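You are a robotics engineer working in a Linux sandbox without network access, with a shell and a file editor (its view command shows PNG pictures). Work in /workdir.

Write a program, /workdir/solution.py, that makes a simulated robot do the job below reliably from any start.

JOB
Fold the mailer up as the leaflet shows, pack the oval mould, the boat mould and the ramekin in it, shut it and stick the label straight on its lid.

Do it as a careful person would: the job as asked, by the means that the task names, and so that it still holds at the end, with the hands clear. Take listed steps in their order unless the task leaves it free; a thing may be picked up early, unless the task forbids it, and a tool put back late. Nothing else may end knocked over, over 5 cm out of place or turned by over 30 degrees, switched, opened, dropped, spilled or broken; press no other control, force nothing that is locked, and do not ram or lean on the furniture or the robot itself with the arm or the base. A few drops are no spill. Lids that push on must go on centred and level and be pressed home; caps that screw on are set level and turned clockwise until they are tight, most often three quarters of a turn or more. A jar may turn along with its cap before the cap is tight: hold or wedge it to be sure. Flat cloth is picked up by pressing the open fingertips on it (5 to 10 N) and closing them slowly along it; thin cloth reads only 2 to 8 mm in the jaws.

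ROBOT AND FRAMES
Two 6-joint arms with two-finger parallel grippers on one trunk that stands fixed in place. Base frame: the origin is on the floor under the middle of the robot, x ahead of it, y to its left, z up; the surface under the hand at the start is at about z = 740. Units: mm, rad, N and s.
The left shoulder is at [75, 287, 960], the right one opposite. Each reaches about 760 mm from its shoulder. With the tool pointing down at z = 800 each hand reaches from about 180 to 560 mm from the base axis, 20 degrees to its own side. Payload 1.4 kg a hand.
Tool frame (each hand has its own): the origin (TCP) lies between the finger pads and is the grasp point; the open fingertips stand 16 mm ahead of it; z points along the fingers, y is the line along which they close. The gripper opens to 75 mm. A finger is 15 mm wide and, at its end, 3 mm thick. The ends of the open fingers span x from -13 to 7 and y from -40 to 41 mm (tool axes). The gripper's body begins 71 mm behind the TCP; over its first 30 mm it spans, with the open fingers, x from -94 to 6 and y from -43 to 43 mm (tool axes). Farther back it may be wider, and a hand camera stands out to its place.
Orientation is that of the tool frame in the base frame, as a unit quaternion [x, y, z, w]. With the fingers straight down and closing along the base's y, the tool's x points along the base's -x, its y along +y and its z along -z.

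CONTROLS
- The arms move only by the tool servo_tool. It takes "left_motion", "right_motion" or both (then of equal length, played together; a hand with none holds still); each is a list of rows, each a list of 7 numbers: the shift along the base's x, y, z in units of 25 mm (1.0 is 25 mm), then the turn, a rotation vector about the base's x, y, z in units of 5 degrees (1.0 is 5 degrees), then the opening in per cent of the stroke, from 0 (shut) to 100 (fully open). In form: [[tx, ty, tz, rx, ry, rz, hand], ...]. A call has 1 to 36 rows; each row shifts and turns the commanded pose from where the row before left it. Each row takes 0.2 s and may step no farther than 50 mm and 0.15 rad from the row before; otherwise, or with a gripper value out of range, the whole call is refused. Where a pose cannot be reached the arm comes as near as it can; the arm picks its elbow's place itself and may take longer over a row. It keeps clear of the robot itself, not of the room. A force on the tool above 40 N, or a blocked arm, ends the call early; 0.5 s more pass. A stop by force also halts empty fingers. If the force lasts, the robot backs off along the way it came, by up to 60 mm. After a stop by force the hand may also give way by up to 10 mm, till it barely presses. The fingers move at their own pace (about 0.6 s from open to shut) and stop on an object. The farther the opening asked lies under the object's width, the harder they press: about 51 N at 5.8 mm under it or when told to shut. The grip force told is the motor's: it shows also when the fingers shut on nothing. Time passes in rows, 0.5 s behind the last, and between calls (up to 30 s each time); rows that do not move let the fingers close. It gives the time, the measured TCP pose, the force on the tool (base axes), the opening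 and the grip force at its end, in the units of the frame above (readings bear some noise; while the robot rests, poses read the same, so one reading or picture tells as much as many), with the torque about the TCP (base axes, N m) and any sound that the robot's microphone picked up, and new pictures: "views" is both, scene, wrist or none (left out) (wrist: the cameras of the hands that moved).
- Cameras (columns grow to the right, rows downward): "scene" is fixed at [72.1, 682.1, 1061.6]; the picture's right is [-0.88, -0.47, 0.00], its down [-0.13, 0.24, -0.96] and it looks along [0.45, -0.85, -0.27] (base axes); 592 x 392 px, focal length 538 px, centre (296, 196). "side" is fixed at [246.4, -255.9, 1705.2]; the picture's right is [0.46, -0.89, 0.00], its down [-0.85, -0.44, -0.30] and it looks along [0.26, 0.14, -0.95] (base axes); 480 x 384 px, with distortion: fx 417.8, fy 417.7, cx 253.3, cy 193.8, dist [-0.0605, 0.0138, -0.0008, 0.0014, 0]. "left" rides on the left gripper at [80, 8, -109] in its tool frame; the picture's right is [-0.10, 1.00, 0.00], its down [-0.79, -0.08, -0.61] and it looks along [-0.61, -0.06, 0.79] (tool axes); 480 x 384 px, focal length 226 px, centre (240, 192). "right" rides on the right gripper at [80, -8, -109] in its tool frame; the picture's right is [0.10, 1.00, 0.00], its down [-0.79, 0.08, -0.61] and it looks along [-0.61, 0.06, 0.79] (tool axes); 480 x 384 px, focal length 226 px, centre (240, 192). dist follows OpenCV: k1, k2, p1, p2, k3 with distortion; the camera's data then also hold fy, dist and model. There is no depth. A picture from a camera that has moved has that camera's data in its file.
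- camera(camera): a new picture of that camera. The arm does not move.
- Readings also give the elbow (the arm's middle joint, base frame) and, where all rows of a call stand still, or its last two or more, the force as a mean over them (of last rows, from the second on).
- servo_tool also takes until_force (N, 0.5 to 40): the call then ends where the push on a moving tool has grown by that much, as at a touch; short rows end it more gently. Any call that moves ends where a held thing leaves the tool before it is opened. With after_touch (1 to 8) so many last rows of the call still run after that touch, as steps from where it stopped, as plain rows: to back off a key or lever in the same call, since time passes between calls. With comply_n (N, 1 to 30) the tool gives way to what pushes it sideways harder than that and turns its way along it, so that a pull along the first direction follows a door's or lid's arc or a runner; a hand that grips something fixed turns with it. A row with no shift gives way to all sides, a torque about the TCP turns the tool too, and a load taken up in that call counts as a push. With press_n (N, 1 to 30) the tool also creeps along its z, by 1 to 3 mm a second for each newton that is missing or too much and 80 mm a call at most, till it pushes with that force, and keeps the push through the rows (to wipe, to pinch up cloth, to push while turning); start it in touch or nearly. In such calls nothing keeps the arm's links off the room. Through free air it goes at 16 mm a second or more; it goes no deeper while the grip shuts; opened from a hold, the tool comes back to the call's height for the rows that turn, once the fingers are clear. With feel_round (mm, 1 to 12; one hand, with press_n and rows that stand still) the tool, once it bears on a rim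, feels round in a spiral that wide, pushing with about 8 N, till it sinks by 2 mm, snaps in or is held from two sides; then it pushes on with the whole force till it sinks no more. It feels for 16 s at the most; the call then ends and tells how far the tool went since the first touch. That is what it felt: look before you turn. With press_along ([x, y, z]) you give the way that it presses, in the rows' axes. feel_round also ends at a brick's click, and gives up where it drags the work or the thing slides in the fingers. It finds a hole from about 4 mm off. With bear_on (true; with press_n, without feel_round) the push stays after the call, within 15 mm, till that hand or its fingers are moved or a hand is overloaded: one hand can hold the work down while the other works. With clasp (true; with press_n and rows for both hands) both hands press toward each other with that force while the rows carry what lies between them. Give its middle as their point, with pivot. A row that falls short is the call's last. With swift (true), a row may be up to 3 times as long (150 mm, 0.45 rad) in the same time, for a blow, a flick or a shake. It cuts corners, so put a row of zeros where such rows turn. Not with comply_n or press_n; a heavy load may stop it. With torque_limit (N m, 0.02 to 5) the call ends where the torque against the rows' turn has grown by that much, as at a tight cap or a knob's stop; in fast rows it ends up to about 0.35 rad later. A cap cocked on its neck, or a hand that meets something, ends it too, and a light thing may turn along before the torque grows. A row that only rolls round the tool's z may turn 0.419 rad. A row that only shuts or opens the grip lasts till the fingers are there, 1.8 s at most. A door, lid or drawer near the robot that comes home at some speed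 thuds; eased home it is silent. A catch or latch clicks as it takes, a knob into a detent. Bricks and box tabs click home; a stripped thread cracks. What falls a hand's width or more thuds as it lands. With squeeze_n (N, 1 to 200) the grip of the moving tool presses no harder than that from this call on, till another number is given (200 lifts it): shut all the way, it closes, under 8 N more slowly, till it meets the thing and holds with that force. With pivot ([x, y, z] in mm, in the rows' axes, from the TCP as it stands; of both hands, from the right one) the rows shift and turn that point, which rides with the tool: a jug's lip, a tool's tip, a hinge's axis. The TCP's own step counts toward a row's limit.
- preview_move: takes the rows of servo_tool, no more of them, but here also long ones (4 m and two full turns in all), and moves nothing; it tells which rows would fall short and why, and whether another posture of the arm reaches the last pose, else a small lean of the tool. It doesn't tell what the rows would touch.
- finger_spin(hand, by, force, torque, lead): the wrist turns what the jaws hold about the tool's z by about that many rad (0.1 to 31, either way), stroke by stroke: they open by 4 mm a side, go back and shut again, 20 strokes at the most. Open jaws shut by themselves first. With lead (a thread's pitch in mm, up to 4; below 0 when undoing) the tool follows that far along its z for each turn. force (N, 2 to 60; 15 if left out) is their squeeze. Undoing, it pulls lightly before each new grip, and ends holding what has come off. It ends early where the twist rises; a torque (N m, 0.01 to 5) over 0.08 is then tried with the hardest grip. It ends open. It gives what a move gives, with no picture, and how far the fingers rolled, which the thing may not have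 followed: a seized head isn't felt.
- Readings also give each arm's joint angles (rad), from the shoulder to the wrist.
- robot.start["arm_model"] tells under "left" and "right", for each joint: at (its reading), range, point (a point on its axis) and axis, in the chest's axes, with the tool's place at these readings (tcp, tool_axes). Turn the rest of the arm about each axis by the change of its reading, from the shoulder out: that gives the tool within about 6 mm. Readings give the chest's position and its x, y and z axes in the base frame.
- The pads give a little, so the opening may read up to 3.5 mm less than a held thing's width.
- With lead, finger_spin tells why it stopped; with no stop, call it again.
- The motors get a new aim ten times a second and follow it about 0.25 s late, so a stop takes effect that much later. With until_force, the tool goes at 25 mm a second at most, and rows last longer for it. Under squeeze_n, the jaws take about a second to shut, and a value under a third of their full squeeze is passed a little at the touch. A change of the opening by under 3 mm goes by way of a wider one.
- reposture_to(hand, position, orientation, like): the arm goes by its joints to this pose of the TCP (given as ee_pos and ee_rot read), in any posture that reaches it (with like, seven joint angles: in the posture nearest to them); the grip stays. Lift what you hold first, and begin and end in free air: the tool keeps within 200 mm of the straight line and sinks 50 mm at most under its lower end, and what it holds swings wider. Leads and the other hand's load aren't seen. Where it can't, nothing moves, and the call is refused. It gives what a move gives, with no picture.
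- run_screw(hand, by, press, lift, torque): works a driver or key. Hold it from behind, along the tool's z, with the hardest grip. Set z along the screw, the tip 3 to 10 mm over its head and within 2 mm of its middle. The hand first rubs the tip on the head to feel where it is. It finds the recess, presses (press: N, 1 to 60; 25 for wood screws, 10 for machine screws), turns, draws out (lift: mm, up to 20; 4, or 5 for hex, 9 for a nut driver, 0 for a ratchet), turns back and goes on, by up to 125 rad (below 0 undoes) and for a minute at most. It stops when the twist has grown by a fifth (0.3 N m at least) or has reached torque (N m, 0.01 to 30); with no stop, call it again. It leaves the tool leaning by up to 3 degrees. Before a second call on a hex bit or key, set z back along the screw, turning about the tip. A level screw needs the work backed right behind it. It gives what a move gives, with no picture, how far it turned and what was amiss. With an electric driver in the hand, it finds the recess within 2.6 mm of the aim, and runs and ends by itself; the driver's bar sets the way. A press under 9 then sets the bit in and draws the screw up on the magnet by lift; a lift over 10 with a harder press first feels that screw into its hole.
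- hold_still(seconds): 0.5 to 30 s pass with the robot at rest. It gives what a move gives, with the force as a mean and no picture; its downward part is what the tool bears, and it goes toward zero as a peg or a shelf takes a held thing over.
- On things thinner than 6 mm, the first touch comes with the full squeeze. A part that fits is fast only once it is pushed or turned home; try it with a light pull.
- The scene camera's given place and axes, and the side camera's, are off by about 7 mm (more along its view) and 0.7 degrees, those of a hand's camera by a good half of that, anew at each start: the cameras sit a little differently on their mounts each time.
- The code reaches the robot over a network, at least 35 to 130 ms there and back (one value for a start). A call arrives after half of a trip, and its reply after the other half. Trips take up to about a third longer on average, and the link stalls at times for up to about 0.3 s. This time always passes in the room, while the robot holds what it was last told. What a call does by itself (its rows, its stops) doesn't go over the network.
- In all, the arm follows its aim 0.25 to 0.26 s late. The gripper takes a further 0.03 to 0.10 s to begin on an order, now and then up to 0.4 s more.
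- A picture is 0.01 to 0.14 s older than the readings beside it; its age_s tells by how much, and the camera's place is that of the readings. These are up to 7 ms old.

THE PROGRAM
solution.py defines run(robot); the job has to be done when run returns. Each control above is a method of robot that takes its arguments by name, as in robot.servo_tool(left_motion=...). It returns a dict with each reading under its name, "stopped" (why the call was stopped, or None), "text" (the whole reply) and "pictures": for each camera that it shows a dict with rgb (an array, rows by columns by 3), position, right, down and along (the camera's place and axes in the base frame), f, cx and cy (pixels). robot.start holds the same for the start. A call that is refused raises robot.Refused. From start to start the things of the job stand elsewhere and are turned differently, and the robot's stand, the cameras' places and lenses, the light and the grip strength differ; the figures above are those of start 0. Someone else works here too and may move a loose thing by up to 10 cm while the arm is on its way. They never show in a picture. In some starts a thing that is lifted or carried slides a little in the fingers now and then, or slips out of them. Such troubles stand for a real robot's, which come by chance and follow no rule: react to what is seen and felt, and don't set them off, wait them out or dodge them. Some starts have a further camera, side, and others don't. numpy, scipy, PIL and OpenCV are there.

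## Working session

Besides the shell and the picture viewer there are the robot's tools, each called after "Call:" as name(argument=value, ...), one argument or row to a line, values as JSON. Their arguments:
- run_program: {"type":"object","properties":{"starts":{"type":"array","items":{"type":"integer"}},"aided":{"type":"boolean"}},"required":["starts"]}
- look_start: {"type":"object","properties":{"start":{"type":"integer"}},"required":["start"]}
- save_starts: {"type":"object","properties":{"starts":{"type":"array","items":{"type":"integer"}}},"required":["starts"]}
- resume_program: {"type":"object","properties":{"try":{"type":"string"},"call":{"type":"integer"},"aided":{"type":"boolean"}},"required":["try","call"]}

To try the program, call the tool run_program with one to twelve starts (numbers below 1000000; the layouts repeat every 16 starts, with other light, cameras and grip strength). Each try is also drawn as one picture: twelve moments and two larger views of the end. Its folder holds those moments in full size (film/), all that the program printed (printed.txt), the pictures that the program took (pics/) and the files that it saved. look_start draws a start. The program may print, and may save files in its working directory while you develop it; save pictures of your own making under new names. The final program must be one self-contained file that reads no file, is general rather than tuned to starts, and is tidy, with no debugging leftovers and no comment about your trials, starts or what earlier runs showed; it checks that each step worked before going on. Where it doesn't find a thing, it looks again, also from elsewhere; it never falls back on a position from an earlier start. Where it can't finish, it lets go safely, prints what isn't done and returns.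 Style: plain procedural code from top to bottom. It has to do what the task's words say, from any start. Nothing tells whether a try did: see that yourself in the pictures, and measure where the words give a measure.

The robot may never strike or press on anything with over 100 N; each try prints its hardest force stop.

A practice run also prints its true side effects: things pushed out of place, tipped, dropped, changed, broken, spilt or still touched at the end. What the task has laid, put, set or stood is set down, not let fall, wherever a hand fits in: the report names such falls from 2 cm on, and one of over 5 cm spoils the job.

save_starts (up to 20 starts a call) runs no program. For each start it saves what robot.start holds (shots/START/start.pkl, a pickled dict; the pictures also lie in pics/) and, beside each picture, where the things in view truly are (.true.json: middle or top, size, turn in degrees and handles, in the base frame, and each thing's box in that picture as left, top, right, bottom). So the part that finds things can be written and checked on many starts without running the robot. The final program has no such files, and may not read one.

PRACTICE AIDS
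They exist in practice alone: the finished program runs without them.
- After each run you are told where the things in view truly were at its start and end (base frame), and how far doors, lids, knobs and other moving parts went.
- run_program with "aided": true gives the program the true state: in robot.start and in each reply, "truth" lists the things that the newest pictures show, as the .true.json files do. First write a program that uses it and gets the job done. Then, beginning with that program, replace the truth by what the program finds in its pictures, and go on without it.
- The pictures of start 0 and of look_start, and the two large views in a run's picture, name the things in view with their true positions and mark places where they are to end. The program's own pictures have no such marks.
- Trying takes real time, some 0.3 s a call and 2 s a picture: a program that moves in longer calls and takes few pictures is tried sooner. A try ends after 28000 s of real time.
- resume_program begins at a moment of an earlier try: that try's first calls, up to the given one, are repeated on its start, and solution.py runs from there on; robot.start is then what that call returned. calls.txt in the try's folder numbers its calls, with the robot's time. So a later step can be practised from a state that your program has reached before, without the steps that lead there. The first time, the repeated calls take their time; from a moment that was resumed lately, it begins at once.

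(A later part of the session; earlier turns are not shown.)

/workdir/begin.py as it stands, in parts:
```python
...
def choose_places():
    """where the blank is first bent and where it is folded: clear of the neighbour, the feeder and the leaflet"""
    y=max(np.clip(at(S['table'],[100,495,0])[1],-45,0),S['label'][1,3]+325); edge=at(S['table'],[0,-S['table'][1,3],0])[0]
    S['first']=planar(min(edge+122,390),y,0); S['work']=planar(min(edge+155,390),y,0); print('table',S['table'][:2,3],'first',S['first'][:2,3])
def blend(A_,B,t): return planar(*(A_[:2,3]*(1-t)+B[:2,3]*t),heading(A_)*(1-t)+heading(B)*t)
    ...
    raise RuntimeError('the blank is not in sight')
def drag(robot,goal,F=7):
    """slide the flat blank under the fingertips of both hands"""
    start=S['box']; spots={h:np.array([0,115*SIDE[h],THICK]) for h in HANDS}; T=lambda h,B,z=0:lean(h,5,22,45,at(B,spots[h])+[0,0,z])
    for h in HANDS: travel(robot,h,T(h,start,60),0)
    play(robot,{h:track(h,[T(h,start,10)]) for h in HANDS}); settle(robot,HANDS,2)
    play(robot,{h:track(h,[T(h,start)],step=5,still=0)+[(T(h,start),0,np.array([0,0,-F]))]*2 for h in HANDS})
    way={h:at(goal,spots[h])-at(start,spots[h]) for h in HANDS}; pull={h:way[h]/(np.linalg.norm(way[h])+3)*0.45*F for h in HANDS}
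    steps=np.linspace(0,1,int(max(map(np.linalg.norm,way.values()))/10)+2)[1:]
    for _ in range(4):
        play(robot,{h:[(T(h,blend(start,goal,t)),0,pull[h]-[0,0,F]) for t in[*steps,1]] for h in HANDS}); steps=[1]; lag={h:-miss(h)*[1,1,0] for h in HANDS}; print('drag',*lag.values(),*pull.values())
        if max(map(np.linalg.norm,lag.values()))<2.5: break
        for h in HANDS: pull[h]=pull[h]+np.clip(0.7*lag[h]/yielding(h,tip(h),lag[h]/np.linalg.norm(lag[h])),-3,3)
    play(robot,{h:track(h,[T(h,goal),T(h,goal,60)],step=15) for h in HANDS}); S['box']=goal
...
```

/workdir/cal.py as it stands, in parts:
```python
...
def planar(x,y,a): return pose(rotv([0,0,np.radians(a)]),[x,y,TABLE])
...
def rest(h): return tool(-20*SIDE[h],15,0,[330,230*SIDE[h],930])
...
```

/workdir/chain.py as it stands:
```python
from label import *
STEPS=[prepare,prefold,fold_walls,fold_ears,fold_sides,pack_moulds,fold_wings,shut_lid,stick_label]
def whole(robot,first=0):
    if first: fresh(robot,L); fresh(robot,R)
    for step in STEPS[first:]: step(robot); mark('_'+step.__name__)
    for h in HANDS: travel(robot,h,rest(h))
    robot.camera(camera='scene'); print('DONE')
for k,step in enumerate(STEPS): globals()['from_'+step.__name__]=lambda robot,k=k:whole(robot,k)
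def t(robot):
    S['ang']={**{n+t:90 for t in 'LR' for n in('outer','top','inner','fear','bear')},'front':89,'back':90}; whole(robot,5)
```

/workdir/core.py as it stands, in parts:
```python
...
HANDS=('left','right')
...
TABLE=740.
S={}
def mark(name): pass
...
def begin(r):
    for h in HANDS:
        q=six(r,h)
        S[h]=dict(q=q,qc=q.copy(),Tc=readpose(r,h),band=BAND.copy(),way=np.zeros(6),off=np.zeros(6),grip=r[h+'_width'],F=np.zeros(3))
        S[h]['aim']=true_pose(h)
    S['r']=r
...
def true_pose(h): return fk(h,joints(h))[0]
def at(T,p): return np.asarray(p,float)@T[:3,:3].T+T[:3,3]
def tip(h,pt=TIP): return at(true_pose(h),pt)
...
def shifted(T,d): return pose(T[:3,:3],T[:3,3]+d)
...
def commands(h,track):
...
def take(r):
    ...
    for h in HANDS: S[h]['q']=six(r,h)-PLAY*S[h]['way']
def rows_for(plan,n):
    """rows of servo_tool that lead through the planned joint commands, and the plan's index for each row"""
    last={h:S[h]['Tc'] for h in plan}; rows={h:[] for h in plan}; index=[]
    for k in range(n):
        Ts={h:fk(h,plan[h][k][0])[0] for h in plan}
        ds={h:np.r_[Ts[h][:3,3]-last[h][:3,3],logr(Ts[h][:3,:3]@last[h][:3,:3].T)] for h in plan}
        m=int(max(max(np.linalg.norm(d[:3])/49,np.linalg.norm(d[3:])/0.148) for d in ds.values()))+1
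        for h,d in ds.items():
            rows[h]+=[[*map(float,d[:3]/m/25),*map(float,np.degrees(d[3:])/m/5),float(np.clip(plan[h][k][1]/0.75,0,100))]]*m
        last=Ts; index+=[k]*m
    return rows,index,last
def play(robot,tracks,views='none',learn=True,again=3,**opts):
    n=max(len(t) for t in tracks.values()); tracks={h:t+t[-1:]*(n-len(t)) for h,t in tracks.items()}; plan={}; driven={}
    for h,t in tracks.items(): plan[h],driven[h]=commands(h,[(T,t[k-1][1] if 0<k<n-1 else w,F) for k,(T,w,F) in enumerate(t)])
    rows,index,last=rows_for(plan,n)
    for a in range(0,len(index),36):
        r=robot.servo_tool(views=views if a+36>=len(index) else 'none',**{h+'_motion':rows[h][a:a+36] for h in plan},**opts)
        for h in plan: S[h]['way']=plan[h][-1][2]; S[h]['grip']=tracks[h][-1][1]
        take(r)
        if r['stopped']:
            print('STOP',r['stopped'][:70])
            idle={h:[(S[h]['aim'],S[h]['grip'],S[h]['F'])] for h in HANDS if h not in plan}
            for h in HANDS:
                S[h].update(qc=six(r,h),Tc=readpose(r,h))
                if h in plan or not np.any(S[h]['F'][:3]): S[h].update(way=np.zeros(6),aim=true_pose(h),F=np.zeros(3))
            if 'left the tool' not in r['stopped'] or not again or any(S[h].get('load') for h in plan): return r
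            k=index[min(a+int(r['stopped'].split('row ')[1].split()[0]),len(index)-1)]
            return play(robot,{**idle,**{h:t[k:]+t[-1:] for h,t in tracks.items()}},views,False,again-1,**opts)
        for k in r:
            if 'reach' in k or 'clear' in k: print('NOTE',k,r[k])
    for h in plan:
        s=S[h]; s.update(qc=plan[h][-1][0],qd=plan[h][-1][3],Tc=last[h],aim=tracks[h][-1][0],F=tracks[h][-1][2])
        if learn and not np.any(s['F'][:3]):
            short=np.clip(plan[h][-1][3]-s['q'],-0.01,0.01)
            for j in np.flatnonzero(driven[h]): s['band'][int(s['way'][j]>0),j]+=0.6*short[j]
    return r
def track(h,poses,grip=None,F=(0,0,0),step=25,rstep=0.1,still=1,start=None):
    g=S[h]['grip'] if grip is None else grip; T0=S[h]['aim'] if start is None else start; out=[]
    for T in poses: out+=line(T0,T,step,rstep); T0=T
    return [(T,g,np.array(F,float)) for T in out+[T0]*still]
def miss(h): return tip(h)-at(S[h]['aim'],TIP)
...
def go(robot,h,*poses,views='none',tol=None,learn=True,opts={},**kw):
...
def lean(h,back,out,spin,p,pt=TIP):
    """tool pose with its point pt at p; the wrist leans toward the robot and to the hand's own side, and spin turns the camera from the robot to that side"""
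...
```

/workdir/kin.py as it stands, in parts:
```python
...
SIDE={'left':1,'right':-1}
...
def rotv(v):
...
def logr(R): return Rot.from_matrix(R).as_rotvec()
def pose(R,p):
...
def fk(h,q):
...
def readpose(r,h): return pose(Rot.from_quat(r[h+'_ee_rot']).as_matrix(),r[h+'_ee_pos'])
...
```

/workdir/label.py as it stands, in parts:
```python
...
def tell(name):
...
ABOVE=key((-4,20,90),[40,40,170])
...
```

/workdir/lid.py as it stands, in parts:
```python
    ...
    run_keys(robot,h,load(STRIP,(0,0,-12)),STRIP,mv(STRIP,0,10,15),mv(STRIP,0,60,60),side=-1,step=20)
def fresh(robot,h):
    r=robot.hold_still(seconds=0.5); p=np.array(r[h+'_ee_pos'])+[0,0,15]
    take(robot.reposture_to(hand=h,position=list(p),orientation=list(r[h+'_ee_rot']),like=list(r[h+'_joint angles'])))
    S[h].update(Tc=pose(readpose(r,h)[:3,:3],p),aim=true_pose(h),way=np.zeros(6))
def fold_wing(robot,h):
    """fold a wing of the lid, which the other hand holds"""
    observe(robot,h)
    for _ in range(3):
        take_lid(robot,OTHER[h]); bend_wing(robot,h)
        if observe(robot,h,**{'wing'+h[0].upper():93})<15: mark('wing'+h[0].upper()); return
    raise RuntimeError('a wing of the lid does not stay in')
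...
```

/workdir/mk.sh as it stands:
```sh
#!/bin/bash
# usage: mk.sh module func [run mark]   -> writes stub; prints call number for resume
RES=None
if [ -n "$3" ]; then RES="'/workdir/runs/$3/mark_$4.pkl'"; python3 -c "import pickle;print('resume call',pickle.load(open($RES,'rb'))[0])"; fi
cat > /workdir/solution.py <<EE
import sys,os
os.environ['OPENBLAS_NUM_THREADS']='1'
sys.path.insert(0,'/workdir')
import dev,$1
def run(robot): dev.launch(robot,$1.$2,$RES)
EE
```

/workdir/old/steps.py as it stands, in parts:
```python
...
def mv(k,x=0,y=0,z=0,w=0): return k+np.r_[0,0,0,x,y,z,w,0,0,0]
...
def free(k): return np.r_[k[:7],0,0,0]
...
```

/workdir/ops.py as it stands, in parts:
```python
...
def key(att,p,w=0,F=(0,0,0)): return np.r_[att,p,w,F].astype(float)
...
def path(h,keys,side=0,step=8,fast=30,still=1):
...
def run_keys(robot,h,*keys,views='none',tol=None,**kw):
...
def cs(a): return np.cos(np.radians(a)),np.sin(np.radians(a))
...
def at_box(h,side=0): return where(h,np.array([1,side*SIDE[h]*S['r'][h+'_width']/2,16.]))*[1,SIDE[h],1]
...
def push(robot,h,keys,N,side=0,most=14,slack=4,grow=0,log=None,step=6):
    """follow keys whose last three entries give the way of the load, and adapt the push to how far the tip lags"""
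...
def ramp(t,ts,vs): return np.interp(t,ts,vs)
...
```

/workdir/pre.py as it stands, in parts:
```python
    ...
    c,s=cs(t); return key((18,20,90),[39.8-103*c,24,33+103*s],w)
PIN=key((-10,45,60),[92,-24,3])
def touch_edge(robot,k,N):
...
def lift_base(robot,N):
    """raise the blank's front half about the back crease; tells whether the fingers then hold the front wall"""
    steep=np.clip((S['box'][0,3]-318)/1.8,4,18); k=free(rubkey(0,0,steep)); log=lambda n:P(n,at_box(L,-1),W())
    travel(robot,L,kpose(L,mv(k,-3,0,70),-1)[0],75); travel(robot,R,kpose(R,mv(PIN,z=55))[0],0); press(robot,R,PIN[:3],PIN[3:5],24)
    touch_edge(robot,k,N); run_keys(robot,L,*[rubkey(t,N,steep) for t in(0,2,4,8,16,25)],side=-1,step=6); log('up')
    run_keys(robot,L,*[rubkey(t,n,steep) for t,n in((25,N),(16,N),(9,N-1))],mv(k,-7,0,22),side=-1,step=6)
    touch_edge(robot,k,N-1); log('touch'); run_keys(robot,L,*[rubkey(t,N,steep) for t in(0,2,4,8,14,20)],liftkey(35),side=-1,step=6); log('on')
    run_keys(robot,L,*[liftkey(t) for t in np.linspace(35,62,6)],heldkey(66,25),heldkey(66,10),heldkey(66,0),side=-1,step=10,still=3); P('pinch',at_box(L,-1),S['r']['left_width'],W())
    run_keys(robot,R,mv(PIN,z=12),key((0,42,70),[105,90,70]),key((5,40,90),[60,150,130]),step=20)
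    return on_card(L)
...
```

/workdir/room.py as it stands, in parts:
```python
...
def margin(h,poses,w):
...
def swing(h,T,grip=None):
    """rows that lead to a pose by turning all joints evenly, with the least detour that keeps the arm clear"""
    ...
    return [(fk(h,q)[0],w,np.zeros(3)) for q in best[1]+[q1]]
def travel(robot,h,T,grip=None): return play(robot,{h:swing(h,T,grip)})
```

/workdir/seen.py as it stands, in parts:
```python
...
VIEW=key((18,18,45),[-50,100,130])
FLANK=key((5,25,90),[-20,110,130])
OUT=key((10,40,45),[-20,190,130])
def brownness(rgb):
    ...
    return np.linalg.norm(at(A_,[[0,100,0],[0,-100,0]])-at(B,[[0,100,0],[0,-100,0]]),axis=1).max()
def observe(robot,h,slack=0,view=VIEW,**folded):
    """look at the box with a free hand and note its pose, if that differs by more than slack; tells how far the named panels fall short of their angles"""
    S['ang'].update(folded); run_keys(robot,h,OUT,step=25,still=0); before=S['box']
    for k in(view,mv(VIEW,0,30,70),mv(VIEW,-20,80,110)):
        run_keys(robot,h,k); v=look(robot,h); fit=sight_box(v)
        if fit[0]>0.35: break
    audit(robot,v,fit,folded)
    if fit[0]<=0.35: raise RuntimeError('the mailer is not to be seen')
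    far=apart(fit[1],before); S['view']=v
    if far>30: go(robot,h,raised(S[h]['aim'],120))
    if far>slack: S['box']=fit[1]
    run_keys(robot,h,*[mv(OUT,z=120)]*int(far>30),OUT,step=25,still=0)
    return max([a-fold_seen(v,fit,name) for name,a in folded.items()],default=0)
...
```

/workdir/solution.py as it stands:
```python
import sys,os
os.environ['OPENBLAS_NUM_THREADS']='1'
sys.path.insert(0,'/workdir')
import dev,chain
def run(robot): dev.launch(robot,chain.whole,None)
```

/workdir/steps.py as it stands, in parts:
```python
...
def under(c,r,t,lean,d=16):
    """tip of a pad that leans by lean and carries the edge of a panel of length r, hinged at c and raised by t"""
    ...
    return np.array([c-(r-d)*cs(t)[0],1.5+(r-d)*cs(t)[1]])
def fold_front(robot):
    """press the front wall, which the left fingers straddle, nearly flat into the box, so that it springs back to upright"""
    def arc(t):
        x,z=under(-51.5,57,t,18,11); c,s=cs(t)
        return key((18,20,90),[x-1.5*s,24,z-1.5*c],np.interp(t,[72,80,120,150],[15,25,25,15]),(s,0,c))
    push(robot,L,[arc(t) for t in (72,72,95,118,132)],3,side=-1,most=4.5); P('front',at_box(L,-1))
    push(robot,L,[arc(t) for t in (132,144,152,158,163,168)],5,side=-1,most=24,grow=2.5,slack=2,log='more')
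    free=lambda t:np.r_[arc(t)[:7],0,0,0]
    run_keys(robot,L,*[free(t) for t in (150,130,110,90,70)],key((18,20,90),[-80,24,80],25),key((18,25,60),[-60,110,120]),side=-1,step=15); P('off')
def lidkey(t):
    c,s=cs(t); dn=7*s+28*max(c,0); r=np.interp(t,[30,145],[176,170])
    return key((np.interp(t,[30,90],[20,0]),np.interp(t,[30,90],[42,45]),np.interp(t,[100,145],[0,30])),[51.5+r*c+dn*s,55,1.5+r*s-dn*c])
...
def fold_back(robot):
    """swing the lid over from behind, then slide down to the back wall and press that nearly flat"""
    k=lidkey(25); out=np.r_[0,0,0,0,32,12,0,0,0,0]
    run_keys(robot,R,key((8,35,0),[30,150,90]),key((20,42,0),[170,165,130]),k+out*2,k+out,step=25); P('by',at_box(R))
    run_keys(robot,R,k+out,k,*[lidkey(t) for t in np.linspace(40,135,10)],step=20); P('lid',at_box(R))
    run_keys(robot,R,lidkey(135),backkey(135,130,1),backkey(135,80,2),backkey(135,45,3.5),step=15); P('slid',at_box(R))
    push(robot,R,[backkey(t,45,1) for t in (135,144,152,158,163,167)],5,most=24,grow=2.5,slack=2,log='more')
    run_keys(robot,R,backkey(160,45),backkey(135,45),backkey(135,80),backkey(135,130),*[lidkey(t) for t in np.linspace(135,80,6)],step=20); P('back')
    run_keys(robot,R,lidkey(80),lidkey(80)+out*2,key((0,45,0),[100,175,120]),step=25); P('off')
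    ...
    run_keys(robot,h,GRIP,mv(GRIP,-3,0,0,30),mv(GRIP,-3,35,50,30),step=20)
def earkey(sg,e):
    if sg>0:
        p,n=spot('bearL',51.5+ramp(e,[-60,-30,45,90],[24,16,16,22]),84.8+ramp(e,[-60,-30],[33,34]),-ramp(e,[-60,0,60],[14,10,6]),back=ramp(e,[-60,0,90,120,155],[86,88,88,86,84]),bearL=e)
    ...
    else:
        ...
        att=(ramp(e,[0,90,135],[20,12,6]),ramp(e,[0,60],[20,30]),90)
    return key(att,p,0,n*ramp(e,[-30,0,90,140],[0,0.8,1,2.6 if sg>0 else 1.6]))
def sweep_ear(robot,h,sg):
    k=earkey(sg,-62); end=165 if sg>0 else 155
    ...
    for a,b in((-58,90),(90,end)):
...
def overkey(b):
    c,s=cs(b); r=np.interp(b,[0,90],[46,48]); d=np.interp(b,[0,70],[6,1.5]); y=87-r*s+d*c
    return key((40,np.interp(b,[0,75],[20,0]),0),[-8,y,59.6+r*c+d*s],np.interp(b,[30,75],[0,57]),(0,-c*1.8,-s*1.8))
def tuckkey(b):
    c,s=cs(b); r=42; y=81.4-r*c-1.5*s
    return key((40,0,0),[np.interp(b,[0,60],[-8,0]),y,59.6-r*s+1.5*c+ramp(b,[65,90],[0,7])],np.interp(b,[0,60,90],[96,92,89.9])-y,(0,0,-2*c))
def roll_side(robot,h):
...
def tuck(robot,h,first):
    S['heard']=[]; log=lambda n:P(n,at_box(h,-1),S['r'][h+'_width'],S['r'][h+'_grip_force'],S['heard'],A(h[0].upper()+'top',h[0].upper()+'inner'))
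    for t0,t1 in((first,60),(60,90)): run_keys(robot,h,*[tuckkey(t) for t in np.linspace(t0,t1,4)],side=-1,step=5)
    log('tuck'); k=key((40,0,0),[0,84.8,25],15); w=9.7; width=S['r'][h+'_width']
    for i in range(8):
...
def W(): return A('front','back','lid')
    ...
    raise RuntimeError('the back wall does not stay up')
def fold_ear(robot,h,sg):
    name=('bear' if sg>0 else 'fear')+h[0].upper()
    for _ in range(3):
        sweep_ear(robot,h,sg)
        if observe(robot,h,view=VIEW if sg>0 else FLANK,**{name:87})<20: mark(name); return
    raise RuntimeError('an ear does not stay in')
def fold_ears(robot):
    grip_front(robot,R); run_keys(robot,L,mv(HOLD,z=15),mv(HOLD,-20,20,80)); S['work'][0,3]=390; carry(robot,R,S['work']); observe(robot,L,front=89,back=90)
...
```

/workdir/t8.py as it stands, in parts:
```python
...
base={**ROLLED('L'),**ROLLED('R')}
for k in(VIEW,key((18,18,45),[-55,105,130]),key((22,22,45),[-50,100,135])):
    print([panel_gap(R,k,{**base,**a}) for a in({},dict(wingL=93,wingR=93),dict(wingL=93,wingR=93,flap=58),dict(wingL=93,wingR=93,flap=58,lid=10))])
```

View /workdir/pics/o.png

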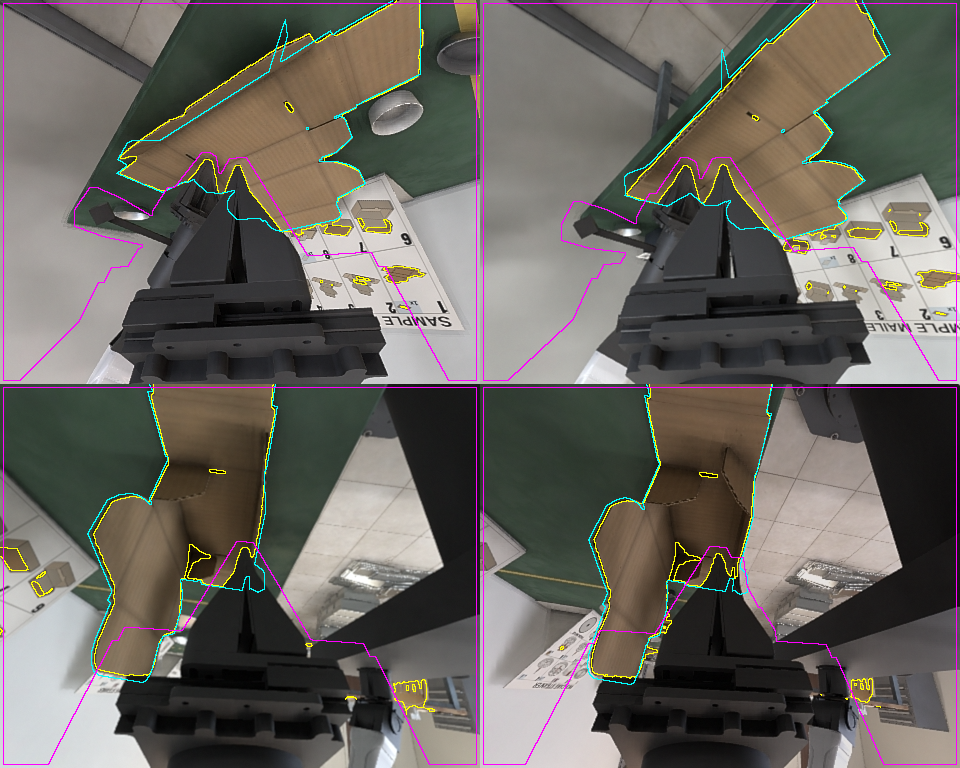

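```bash
cd /workdir; mkdir -p old/c097; cp *.py old/c097/; python3 - <<'E'
import re
def sub(f,a,b):
    s=open(f).read(); assert s.count(a)==1,(f,a,s.count(a)); open(f,'w').write(s.replace(a,b))
def block(f,first,nxt,new):
    s=open(f).read(); i=s.index(first); j=s.index(nxt,i+1) if nxt else len(s); open(f,'w').write(s[:i]+new+s[j:])
block('core.py','def rows_for','def track(','''def rows_for(plan,n):
    """rows of servo_tool that lead through the planned joint commands, and the plan's index for each row"""
    last={h:S[h]['Tc'] for h in plan}; rows={h:[] for h in plan}; index=[]
    for k in range(n):
        Ts={h:fk(h,plan[h][k][0])[0] for h in plan}
        ds={h:np.r_[Ts[h][:3,3]-last[h][:3,3],logr(Ts[h][:3,:3]@last[h][:3,:3].T)] for h in plan}
        m=int(max(max(np.linalg.norm(d[:3])/49,np.linalg.norm(d[3:])/0.148) for d in ds.values()))+1
        for h,d in ds.items():
            rows[h]+=[[*map(float,d[:3]/m/25),*map(float,np.degrees(d[3:])/m/5),float(np.clip(plan[h][k][1]/0.75,0,100))]]*m
        last=Ts; index+=[k]*m
    return rows,index
def advance(h,rows,short=0):
    """follow the robot's commanded pose through rows, the last of which fell short by so much"""
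    for k,row in enumerate(np.array(rows)):
        if k==len(rows)-1: row=row*max(0,1-short/max(25*np.linalg.norm(row[:3]),0.1))
        T=S[h]['Tc']; S[h]['Tc']=pose(rotv(np.radians(5*row[3:6]))@T[:3,:3],T[:3,3]+25*row[:3])
    if short: S[h]['unsure']=True
def number_after(text,word): return float(text.split(word)[1].split()[0])
def play(robot,tracks,views='none',learn=True,again=3,**opts):
    """move the hands together along tracks of (pose, opening, load), and go on after harmless stops"""
    n=max(len(t) for t in tracks.values()); tracks={h:t+t[-1:]*(n-len(t)) for h,t in tracks.items()}; plan={}; driven={}
    for h,t in tracks.items(): plan[h],driven[h]=commands(h,[(T,t[k-1][1] if 0<k<n-1 else w,F) for k,(T,w,F) in enumerate(t)])
    rows,index=rows_for(plan,n)
    for a in range(0,len(index),36):
        r=robot.servo_tool(views=views if a+36>=len(index) else 'none',**{h+'_motion':rows[h][a:a+36] for h in plan},**opts)
        short={h:text for h in plan for name,text in r.items() if name.startswith(h+' hand out of reach')}; why=r['stopped'] or next(iter(short.values()),'')
        end=min(a+(int(number_after(why,'row ')) if 'row ' in why else 36),len(index)); k=index[end-1]
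        for h in plan:
            advance(h,rows[h][a:end],number_after(short[h],'short by ') if h in short else 0)
            S[h].update(way=plan[h][k][2],qd=plan[h][k][3],aim=tracks[h][k][0],grip=tracks[h][k][1],F=tracks[h][k][2])
        take(r)
        if r['stopped']:
            print('STOP',why[:90]); bearing={h:[(S[h]['aim'],S[h]['grip'],S[h]['F'])] for h in HANDS if h not in plan and np.any(S[h]['F'][:3])}
            for h in HANDS:
                S[h].update(Tc=readpose(r,h),unsure=False)
                if h not in bearing: S[h].update(way=np.zeros(6),aim=true_pose(h),F=np.zeros(3))
            harmless='left the tool' in why and not any(S[h].get('load') for h in plan)
            if again and harmless: return play(robot,{**bearing,**{h:t[k:]+t[-1:] for h,t in tracks.items()}},views,False,again-1,**opts)
            if again and bearing: play(robot,bearing,again=0)
            return r
        if short:
            print('NOTE',*short,why)
            return play(robot,{h:t[k+1+3*(3-again):]+t[-1:] for h,t in tracks.items()},views,False,again-1,**opts) if again else r
    for h in plan:
        s=S[h]
        if learn and not np.any(s['F'][:3]):
            short=np.clip(s['qd']-s['q'],-0.01,0.01)
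            for j in np.flatnonzero(driven[h]): s['band'][int(s['way'][j]>0),j]+=0.6*short[j]
    return r
def fresh(robot,h):
    """have the robot take a known commanded pose again; the hand must be in free air"""
    r=robot.hold_still(seconds=0.5); p=np.array(r[h+'_ee_pos'])+[0,0,15]
    take(robot.reposture_to(hand=h,position=list(p),orientation=list(r[h+'_ee_rot']),like=list(r[h+'_joint angles'])))
    S[h].update(Tc=pose(readpose(r,h)[:3,:3],p),aim=true_pose(h),way=np.zeros(6),unsure=False)
''')
sub('core.py',"q=q,qc=q.copy(),","q=q,")
block('lid.py','def fresh','def fold_wing(','')
sub('room.py',"def travel(robot,h,T,grip=None): return play(robot,{h:swing(h,T,grip)})","""def travel(robot,h,T,grip=None):
    r=play(robot,{h:swing(h,T,grip)})
    if S[h].get('unsure') and tip(h)[2]>TABLE+110 and not S[h].get('load'): fresh(robot,h); r=go(robot,h,T)
    return r""")
# drag
sub('begin.py',"""    start=S['box']; spots={h:np.array([0,115*SIDE[h],THICK]) for h in HANDS}; T=lambda h,B,z=0:lean(h,5,22,45,at(B,spots[h])+[0,0,z])
""","""    start=S['box']; holds={h:drag_hold(h,[start,goal]) for h in HANDS}; spots={h:holds[h][1] for h in HANDS}
    T=lambda h,B,z=0:lean(h,*holds[h][0],at(B,spots[h])+[0,0,z])
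""")
sub('begin.py',"def drag(robot,goal,F=7):",'''def drag_hold(h,poses):
    """the hand's lean and a spot on the blank at which it has room in all these poses of the blank"""
    holds=[(att,[x,y*SIDE[h],THICK]) for x,y in((0,115),(32,115),(150,100)) for att in((5,22,45),(-5,22,80))]
    return max(holds,key=lambda hold:min(20,margin(h,[lean(h,*hold[0],at(B,hold[1])+[0,0,z]) for B in poses for z in(0,60)],0)))
def drag(robot,goal,F=7):''')
sub('begin.py',"planar(min(edge+122,390),y,0)","planar(min(edge+122,390),max(y,-15),0)")
sub('pre.py',"PIN=key((-10,45,60),[92,-24,3])","PIN=key((-17,50,60),[92,-24,3])")
sub('pre.py',"PIN[3:5],24)","PIN[3:5],21)")
# front wall
block('steps.py','def fold_front','def lidkey','''def frontkey(t,N=0,outward=0):
    x,z=under(-51.5,57,t,18,10); c,s=cs(t)
    return key((18,20,90),[x-1.5*s,24,z-1.5*c],ramp(t,[72,80,120,150],[15,25,25,15]),(N*s-outward*c,0,N*c+outward*s))
def fold_front(robot):
    """press the front wall, which the left fingers straddle, nearly flat into the box, so that it springs back to upright; tells how far it went"""
    N=push(robot,L,[frontkey(t,1) for t in(72,72,95,115)],3,side=-1,most=4.5); angle,r,stuck=112,47,0
    while angle<157 and stuck<3 and N<24.5:
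        k=frontkey(angle+8,N,np.clip(0.4*(47-r),-0.25*N,0.25*N)); play(robot,{L:path(L,[k],-1,still=2)})
        x,_,z=at_box(L,-1)-0.3*k[7:]-[-51.5,0,1.5]; before,angle,r=angle,np.degrees(np.arctan2(z,-x))%360+2,np.hypot(x,z)
        P('more',round(angle),'r',round(r),'N',round(N,1),S['r']['left_ft_force'])
        if angle<before+3: stuck+=N>=24; N=min(N+3,24)
        if not 30<r<60: angle=0; break
    run_keys(robot,L,*[frontkey(t) for t in(max(angle-8,110),110,90,70)],key((18,20,90),[-80,24,80],25),key((18,25,60),[-60,110,120]),side=-1,step=15); P('off')
    return angle
''')
sub('steps.py',"while angle<157 and stuck<3 and N<24.5:","for _ in range(24):")
sub('steps.py',"        if not 30<r<60: angle=0; break\n","        if not 30<r<60: angle=0\n        if not 90<angle<157 or stuck>2: break\n")
sub('steps.py',"""        fold_front(robot)
        if observe(robot,L,front=84,fearL=-38,fearR=-38)<14: break
""","""        angle=fold_front(robot); observe(robot,L,front=84,fearL=-38,fearR=-38)
        if angle>150: break
""")
sub('steps.py',"k=lidkey(25); out","k=lidkey(20); out")
sub('steps.py',"np.linspace(40,135,10)","np.linspace(30,135,11)")
# ears
sub('steps.py',"n*ramp(e,[-30,0,90,140],[0,0.8,1,2.6 if sg>0 else 1.6]))","n*ramp(e,[-30,0,90,140],[0,0.8+more,1.2+more,2.6] if sg>0 else [0,1.3+more,2+more,1.8]))")
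sub('steps.py',"def earkey(sg,e):","def earkey(sg,e,more=0):")
block('steps.py','def sweep_ear','LID=key','''def sweep_ear(robot,h,sg,more):
    """sweep an ear round flat against its wall; tells whether the fingertip kept to its arc"""
    k=earkey(sg,-62); end=165 if sg>0 else 155
    run_keys(robot,h,*([key((0,45,0),[60,165,90]),mv(k,10,55,50),mv(k,10)] if sg>0 else [key((15,35,60),[-30,165,100]),mv(k,z=55)]),k,step=20,tol=2.5); P('at',at_box(h))
    for a,b,n,most in((-58,90,9,15),(90,end,6,12)):
        run_keys(robot,h,*[earkey(sg,e,more) for e in np.linspace(a,b,n)],step=12); P('ear',b,earkey(sg,b)[3:6],at_box(h))
        kept=np.hypot(*(at_box(h)-earkey(sg,b)[3:6])[:2])<most
        if not kept: break
    back=[earkey(sg,e) for e in(end,115,85,72)] if kept else [np.r_[earkey(sg,b)[:3],at_box(h),0,0,0,0]]
    run_keys(robot,h,*map(free,back),mv(free(back[-1]),0,15,45),step=15); P('off',W())
    return kept
''')
block('steps.py','def fold_ear(','def fold_ears','''def fold_ear(robot,h,sg):
    name=('bear' if sg>0 else 'fear')+h[0].upper()
    for more in(0,1.5,3,3):
        kept=sweep_ear(robot,h,sg,more)
        if observe(robot,h,**{name:87})<20 and kept: mark(name); return
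    raise RuntimeError('an ear does not stay in')
''')
sub('seen.py',"FLANK=key((5,25,90),[-20,110,130])\n","")
sub('seen.py',"slack=0,view=VIEW,","slack=0,"); sub('seen.py',"for k in(view,","for k in(VIEW,")
# sides
sub('steps.py',"np.interp(b,[30,75],[0,57])","np.interp(b,[30,80],[0,64])")
sub('steps.py',"np.interp(b,[0,60,90],[96,92,89.9])-y","np.interp(b,[0,20,60,90],[103+wide,100+wide,92,89.9])-y")
sub('steps.py',"def tuckkey(b):","def tuckkey(b,wide=0):")
sub('steps.py',"""    for t0,t1 in((first,60),(60,90)): run_keys(robot,h,*[tuckkey(t) for t in np.linspace(t0,t1,4)],side=-1,step=5)
""","""    for wide in(0,8,12):
        run_keys(robot,h,*[tuckkey(t,wide) for t in np.linspace(first,60,4)],side=-1,step=5); log('down')
        if at_box(h,-1)[2]<45: break
        run_keys(robot,h,free(mv(tuckkey(0,12),z=5)),side=-1,still=3)
    run_keys(robot,h,*[tuckkey(t) for t in np.linspace(60,90,4)],side=-1,step=5)
""")
E
grep -n "'qc'\|qc=" *.py | grep -v "^old\|replay"; cat pack.py label.py
```

```text
from lid import *
SEATS={'oval':(R,0,42.5,[(36,1,0)]),'boat':(L,0,-52,[(36,1,0)]),'ramekin':(L,19.5,-9.7,[(15,-1,0),(25,-1,0)])}
SLANTS=[(back,side,along) for back in(5,22,36,-12) for side in(1,-1) for along in(0,45,-45,90)]
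def thing(n): return [a for a in dev.R[0].known.values() if n in a['name']][0]
def snap(robot,tag,name,cams):
    if not dev.R[0].known: return
    a=thing(name); b=true_box()
    print(name,tag,at(inv(b),a['centre']),'yaw',round((a['yaw']+180-heading(b))%180-90),'tilt',a['tilt'],a['foot_top_z'],S['r'][cams[0]+'_width'])
def grasp(h,name,back,side,along):
    """the tool's pose in the frame of a mould whose wall it pinches, so many degrees along the rim from the middle of a side"""
    a,b,height=MOULDS[name]; c,s=cs(along); k=side*SIDE[h]; slope,inset=(5,1.5) if a==b else (15,3)
    return shifted(turned(-k*np.degrees(np.arctan2(b*s,a*c)))@lean(h,back,side*slope,0,[0,0,height/2+0.5]),[(a-inset)*s,k*(b-inset)*c,0])
PINCH=28
def ease(h,T):
    """how much room the arm has for a grasp, less a little for a wrist that is turned far"""
    room=margin(h,[raised(T,z) for z in(0,25,55,90)],PINCH)
    return room if room<0 else min(room,14)-abs(reach(h,T)[5])**3
def holds(h,name,B,slants):
    """the ways to take a mould, best first: their ease, the mould's frame and the grasp"""
    ways=[(B@turned(a),grasp(h,name,*slant),slant[2]) for slant in slants if name=='oval' or not slant[2] for a in range(0,360,45 if name=='ramekin' else 180)]
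    return sorted(((ease(h,B@G)-abs(along)/20,B,G) for B,G,along in ways),key=lambda c:-c[0])
def swept(P,poses): return np.min([blank_gap((P[...,:2]-B[:2,3])@B[:2,:2]) for B in poses],0)
def parking(h,name,ways,poses):
    """a way to hold the mould, and a bare place off the blank's way where it can be put down and taken up again"""
    packer=SEATS[name][0]; x,y=np.moveaxis((GRID-S['table'][:2,3])@S['table'][:2,:2],-1,0)
    room=np.min([x-25,805-y,swept(GRID,poses),S['bare']+8,box_gap((GRID-S['label'][:2,3])@S['label'][:2,:2],[33,0],[72,60])-25]+[np.linalg.norm(GRID-B[:2,3],axis=-1)-MOULDS[n][0]-8 for n,B in S['moulds'].items() if n!=name],0); places=[]
    P=GRID[::4,::4][room[::4,::4]>15]; cost=np.linalg.norm(P-S['moulds'][name][:2,3],axis=1)+np.maximum(np.linalg.norm(P-[60,300*SIDE[packer]],axis=1)-450,0)
    for a in range(-90,91,30):
        least=on_grid(room,P[:,None]+at(turned(a),mould_points(name)[:72:6])[:,:2]).min(1)
        places+=[(c-8*min(g,22),*p,a) for c,g,p in zip(cost,least,P) if g>3]
    tried=[(0,0,0)]
    for _,*p in sorted(places):
        if np.abs(np.subtract(tried,p)).max(1).min()<min(20+len(tried)/5,29): continue
        tried.append(p); B=planar(*p)
        if len(tried)>500: break
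        if max(ease(packer,B@grasp(packer,name,*slant)) for slant in SEATS[name][3])<7: continue
        for way in ways:
            if ease(h,B@way[2])>7: return *way[1:],B
    raise RuntimeError('no place for the '+name)
def best(ways): return [w for w in ways[:6] if w[0]>min(ways[0][0]-2,8)]
def spy(robot,h,name):
    """look for a mould from above where it was last seen, then from farther off"""
    last=S['moulds'][name][:3,3]; az=np.degrees(np.arctan2(last[1]-300*SIDE[h],last[0]-60)); S['wanted']=None
    for dist,most in((260,130),(340,300)):
        poses=[gaze(h,az+da,tilt,0,last,dist) for tilt in(5,20,-8,35) for da in(0,-30,30)]
        for T in sorted(poses,key=lambda T:-min(margin(h,[T],75),25))[:2]:
            travel(robot,h,T,75); share,B=find_mould(look(robot,h),name,last,most); print('spy',share)
            if share>0.5: S['moulds'][name]=B; S['wanted']=name; return B
    raise RuntimeError(name+' not found')
def pick(robot,h,name,B,G):
    """take hold of a mould; tells whether it is in the fingers"""
    travel(robot,h,raised(B@G,90),PINCH)
    for d in(35,0):
        seen,share=fit_mould(tinted(look(robot,h)),name,B,(14,9,5,3,2)); print('pick',d,round(share,2),(inv(B)@seen)[:2,3],round(heading(inv(B)@seen)))
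        if share<0.4 or np.linalg.norm((seen-B)[:3,3])>(20 if d else 9): go(robot,h,raised(B@G,90)); return False
        B=S['moulds'][name]=shifted(B,(seen-B)[:3,3]) if name=='ramekin' or reach(h,seen@G) is None else seen
        go(robot,h,raised(B@G,max(d,9)),step=12,tol=2)
    go(robot,h,B@G,step=4,tol=1.5); snap(robot,'at',name,[h]); a,b=MOULDS[name][:2]
    jaw(robot,h,0); S[h]['load']=[[*at(inv(G),[x,y,10]),12] for x in(12-a,a-12) for y in(12-b,b-12)]
    go(robot,h,raised(B@G,35),step=10); snap(robot,'up',name,[h])
    return holding(robot,h,name)
def holding(robot,h,name):
    """tells whether the mould is still held; if not, the hand opens and rises"""
    if 1<S['r'][h+'_width']<8: return True
    S['moulds'][name]=planar(*tip(h)[:2],0); release(robot,h,PINCH); return False
def release(robot,h,w):
    jaw(robot,h,w); S[h]['load']=[]; go(robot,h,raised(S[h]['aim'],20),raised(S[h]['aim'],70),step=12)
def park(robot,h,name,poses):
    """put a mould aside, where the blank will not come and where it is easily taken up"""
    B,G,place=parking(h,name,best(holds(h,name,S['moulds'][name],SLANTS)),poses); print('park',place[:2,3],heading(place))
    if not pick(robot,h,name,B,G): return
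    travel(robot,h,raised(place@G,35))
    if not holding(robot,h,name): return
    go(robot,h,raised(place@G,8),step=10,tol=2); go(robot,h,place@G,step=4,learn=False)
    release(robot,h,PINCH); S['moulds'][name]=place; snap(robot,'parked',name,[h])
def seat_pose(h,name):
    _,x,y,_=SEATS[name]; s=SIDE[h]; B=S['box']@shifted(np.eye(4),[x,y,THICK])
    if name=='ramekin': return B@turned(-90*s)
    Rm=rotv([np.radians(10)*s,0,0]); foot=np.array([0,-s*(MOULDS[name][1]-5),0])
    return B@pose(Rm,foot-Rm@foot)
def stow(robot,h,name,G):
    """carry the held mould over the side wall and set it on the box's floor"""
    s=SIDE[h]; over=lambda z,y=0:shifted(seat_pose(h,name)@G,bv([0,y,z])); beside=s*150-SEATS[name][2]
    travel(robot,h,over(72,beside)); observe(robot,OTHER[h],slack=9)
    if not holding(robot,h,name): return False
    go(robot,h,over(72,s*12),step=20); snap(robot,'over',name,[h,'scene'])
    go(robot,h,over(30,s*3),step=10,tol=1.5); go(robot,h,over(6),step=6,tol=1); go(robot,h,over(0),step=3,learn=False); snap(robot,'down',name,[h,'scene'])
    release(robot,h,16); snap(robot,'off',name,[h,'side'])
    go(robot,h,over(80,s*12),over(80,beside+s*60),step=25); return True
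def pack_one(robot,name):
    h=SEATS[name][0]
    for _ in range(6):
        score,B,G=holds(h,name,spy(robot,h,name),SEATS[name][3])[0]; print('seen',B[:2,3],'ease',score)
        if score<4: park(robot,h,name,[S['box']])
        elif pick(robot,h,name,B,G) and stow(robot,h,name,G):
            del S['moulds'][name]; locate(robot,h); B,share=fit_mould(tinted(S['view']),name,S['box']@shifted(turned(0),[*SEATS[name][1:3],THICK])); print('packed',name,share,(inv(S['box'])@B)[:2,3]); mark(name); return
    raise RuntimeError('the '+name+' cannot be packed')
def pack_moulds(robot):
    S['work']=shifted(S['work'],[22,10,0]); carry(robot,L,S['work']); ungrip(robot,L); S['standing']=True; run_keys(robot,L,OUT); locate(robot,R)
    for name in SEATS:
        if name=='boat': locate(robot,L)
        pack_one(robot,name)
from pre import *
def pinch_pose(B,x,z,y=0):
    """the tool's pose for a flat pinch at the near end of a label that lies along B's x"""
    Rm=rotv([0,np.radians(36),0])@tool(-30,90,-90,[0,0,0])[:3,:3]; return B@pose(Rm,np.array([x,y,z])-Rm@TIP)
HELD=inv(pinch_pose(np.eye(4),0,0))@pose(rotv([0,np.radians(36),0]),[0,0,0])@pose(np.eye(3),[29,0,0])
def tell(name):
    if not dev.R[0].known: return
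    a=thing('label'); b=true_box(); print(name,at(inv(b),a['centre']),'yaw',round(a['yaw']+90-heading(b)),a['tilt'],a['foot_top_z'],'tip',where(R),where(L),b[:2,3])
def keep(v,name,B):
    im=v['rgb'].copy()
    for u in proj(v['C'],at(B,np.c_[label_outline()[0],np.zeros(48)])): cv2.circle(im,tuple(np.int32(u+0.5)),0,(255,0,0),-1)
    cv2.imwrite(name+'.png',im[...,::-1]); pickle.dump((v,B),open(name+'.pkl','wb'))
def seek_label(robot):
    last=S['label'][:3,3]; az=np.degrees(np.arctan2(last[1]+300,last[0]-60))
    for tilt,dist in((15,230),(5,300)):
        travel(robot,R,gaze(R,az,tilt,0,last,dist),75); B=find_label(look(robot,R))
        if B is not None: S['label']=B; return
    raise RuntimeError('the label is not to be seen')
def take_label(robot):
    """pinch the end of the label that stands out of the feeder and peel the label off"""
    for _ in range(3):
        seek_label(robot); B=S['label']; travel(robot,R,pinch_pose(B,-75,70,10),24); go(robot,R,pinch_pose(B,-62,18,8),step=15)
        B=fit_label(look(robot,R),B,(9,5,4,2,2))
        if B is None: go(robot,R,pinch_pose(S['label'],-75,70,10)); print('no refit'); continue
        print('refit',(inv(S['label'])@B)[:3,3],heading(inv(S['label'])@B))
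        go(robot,R,pinch_pose(B,-44,5),step=10,tol=1.5); go(robot,R,pinch_pose(B,-29,4),step=5,tol=1); jaw(robot,R,0)
        go(robot,R,pinch_pose(B,-27,20),pinch_pose(B,-28,45),pinch_pose(B,-40,80),step=6); go(robot,R,pinch_pose(B,-85,80),step=15); tell('taken')
        if fit_label(look(robot,R),B) is None: return
        jaw(robot,R,24)
    raise RuntimeError('the label does not come off the feeder')
ABOVE=key((-4,20,90),[40,40,170])
def lay_label(robot):
    """touch the label's far end to the lid, roll the rest down, and draw the fingers out while the other hand pins it"""
    spot=lambda:S['box']@shifted(np.eye(4),[0,-20,61]); arc=lambda a:pinch_pose(spot(),28-57*cs(a)[0],57*cs(a)[1]+6); a=(-4,28,90); aside=key(a,[40,130,140])
    observe(robot,L,slack=9); run_keys(robot,L,OUT,aside); travel(robot,R,raised(arc(38),45)); go(robot,R,raised(arc(38),14),step=12,tol=1); tell('over')
    run_keys(robot,L,aside,ABOVE,step=25); v=look(robot,L); share,B,_,_=sight_box(v); due=(B@inv(S['box']) if share>0.35 else np.eye(4))@true_pose(R)@HELD; keep(v,'held',due)
    seen=fit_label(v,due,(14,9,5,3,2),0.3); trim=np.eye(4)
    if seen is not None: d=inv(due)@seen; trim=HELD@inv(shifted(turned(heading(d)),[d[0,3],d[1,3],0]))@inv(HELD); print('trim',share,d[:3,3],heading(d))
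    go(robot,R,raised(arc(38),10)@trim,step=5,tol=1); go(robot,R,*[arc(t)@trim for t in(38,28,16,4)],step=4); tell('laid')
    press(robot,L,a,[26,-20],14,z=60); jaw(robot,R,8); T=S[R]['aim']
    go(robot,R,shifted(T,bv([-24,0,0])),step=2); tell('out'); go(robot,R,shifted(T,bv([-35,-40,50])),step=15); travel(robot,R,rest(R))
    for x in(9,-9,-28):
        run_keys(robot,L,key(a,[at_box(L)[0],-20,72]),key(a,[x,-20,72]),key(a,[x,-20,60]),key(a,[x,-20,60],0,(0,0,-9)),step=6,still=2)
    run_keys(robot,L,key(a,[-28,-20,75]),ABOVE,step=20); v=look(robot,L); share,B,_,_=sight_box(v); due=B@inv(S['box'])@spot(); keep(v,'stuck',due); seen=fit_label(v,due,(14,9,5,3,2)); tell('end')
    run_keys(robot,L,ABOVE,aside,step=25)
    if seen is None: raise RuntimeError('the label is not seen on the lid')
    print('label',(inv(due)@seen)[:3,3],heading(inv(due)@seen))
def stick_label(robot):
    take_label(robot); mark('label'); lay_label(robot)
```

```bash
cd /workdir; python3 - <<'E'
def sub(f,a,b):
    s=open(f).read(); assert s.count(a)==1,(f,a,s.count(a)); open(f,'w').write(s.replace(a,b))
sub('label.py',"""tell('out'); go(robot,R,shifted(T,bv([-35,-40,50])),step=15); travel(robot,R,rest(R))
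    for x in(9,-9,-28):
        run_keys(robot,L,key(a,[at_box(L)[0],-20,72]),key(a,[x,-20,72])""","""tell('out'); run_keys(robot,L,key(a,[26,-20,60]),key(a,[28,-20,85]),ABOVE,aside,step=20)
    go(robot,R,shifted(T,bv([-35,-30,45])),step=15); travel(robot,R,rest(R)); run_keys(robot,L,aside,ABOVE,key(a,[15,-20,85]),step=25)
    for x in(9,-9,-28):
        run_keys(robot,L,key(a,[at_box(L)[0],-20,72]),key(a,[x,-20,72])""")
E
cat > edit.py <<'E'
def sub(f,a,b):
    s=open(f).read(); assert s.count(a)==1,(f,a,s.count(a)); open(f,'w').write(s.replace(a,b))
def block(f,first,nxt,new):
    s=open(f).read(); i=s.index(first); j=s.index(nxt,i+1) if nxt else len(s); open(f,'w').write(s[:i]+new+s[j:])
E
sed -n 30,44p dry.py | cut -c1-250; time python3 dry.py 15 9f 2>&1 | tail -20 | cut -c1-400
```

```text
put('find_mould',lambda v,n,*a:(1,S['moulds'][n])); put('fit_mould',lambda v,n,B,*a:(B,1)); put('find_label',lambda v:S['label']); put('fit_label',lambda v,B,*a:B if a else None); put('measure_blank',lambda v,B:v.update(C=B,seen=np.eye(4)) or True)
dev.R[0]=types.SimpleNamespace(known={},n=0); out=sys.stdout.write; out=lambda *a:sys.stdout.write(" ".join(map(str,a))+"\n"); put('print',lambda *a,**k:None)
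for s in sys.argv[1:]:
    S.clear(); S.update(pickle.load(open(f'/workdir/pics/S{s.rstrip("f")}.pkl','rb'))); REP.clear(); t0=time.time(); S['ang']={}; S['wanted']=None
    if s[-1]=='f': S['table'][0,3]=354; S['box'][0,3]=440
    choose_places(); edge=S['table'][0,3]; y=S['work'][1,3]
    S['r']={h+k:75 for h in HANDS for k in('_width','_grip_force','_ft_force')}
    for h in HANDS: S[h].update(q=reach(h,rest(h))-S[h]['off'],grip=75,F=np.zeros(3),aim=rest(h))
    try:
        for h in HANDS: travel(None,h,rest(h))
        clear_way(None)
        for step in STEPS[1:]: step(None)
        for h in HANDS: travel(None,h,rest(h))
    except Exception: out(traceback.format_exc()[-500:])
    out('==',s,round(edge),round(y),round(time.time()-t0),'; '.join(f'{a}:{b} {v}' for (a,b),v in REP.items()))
== 15 198 39 23 park:l table -2; touch_edge:l stand -2; lift_base:l stand -2; prefold:l stand 5; fold_back:r leaflet -7; sweep_ear:arms -11; roll_side:arms -4; tuck:arms -2; stow:r table 2; stow:l table 1; take_label:r feeder -2; lay_label:r reach -13
== 9f 354 -45 21 park:l table -2; sweep_ear:arms -11; roll_side:arms -4; tuck:arms -2; stow:r table 2; stow:l table 1; take_label:r feeder -2
real	0m44.560s
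user	0m44.296s
sys	0m0.221s
```

```bash
cd /workdir; ./mk.sh chain whole
```

```text
(no output)
```

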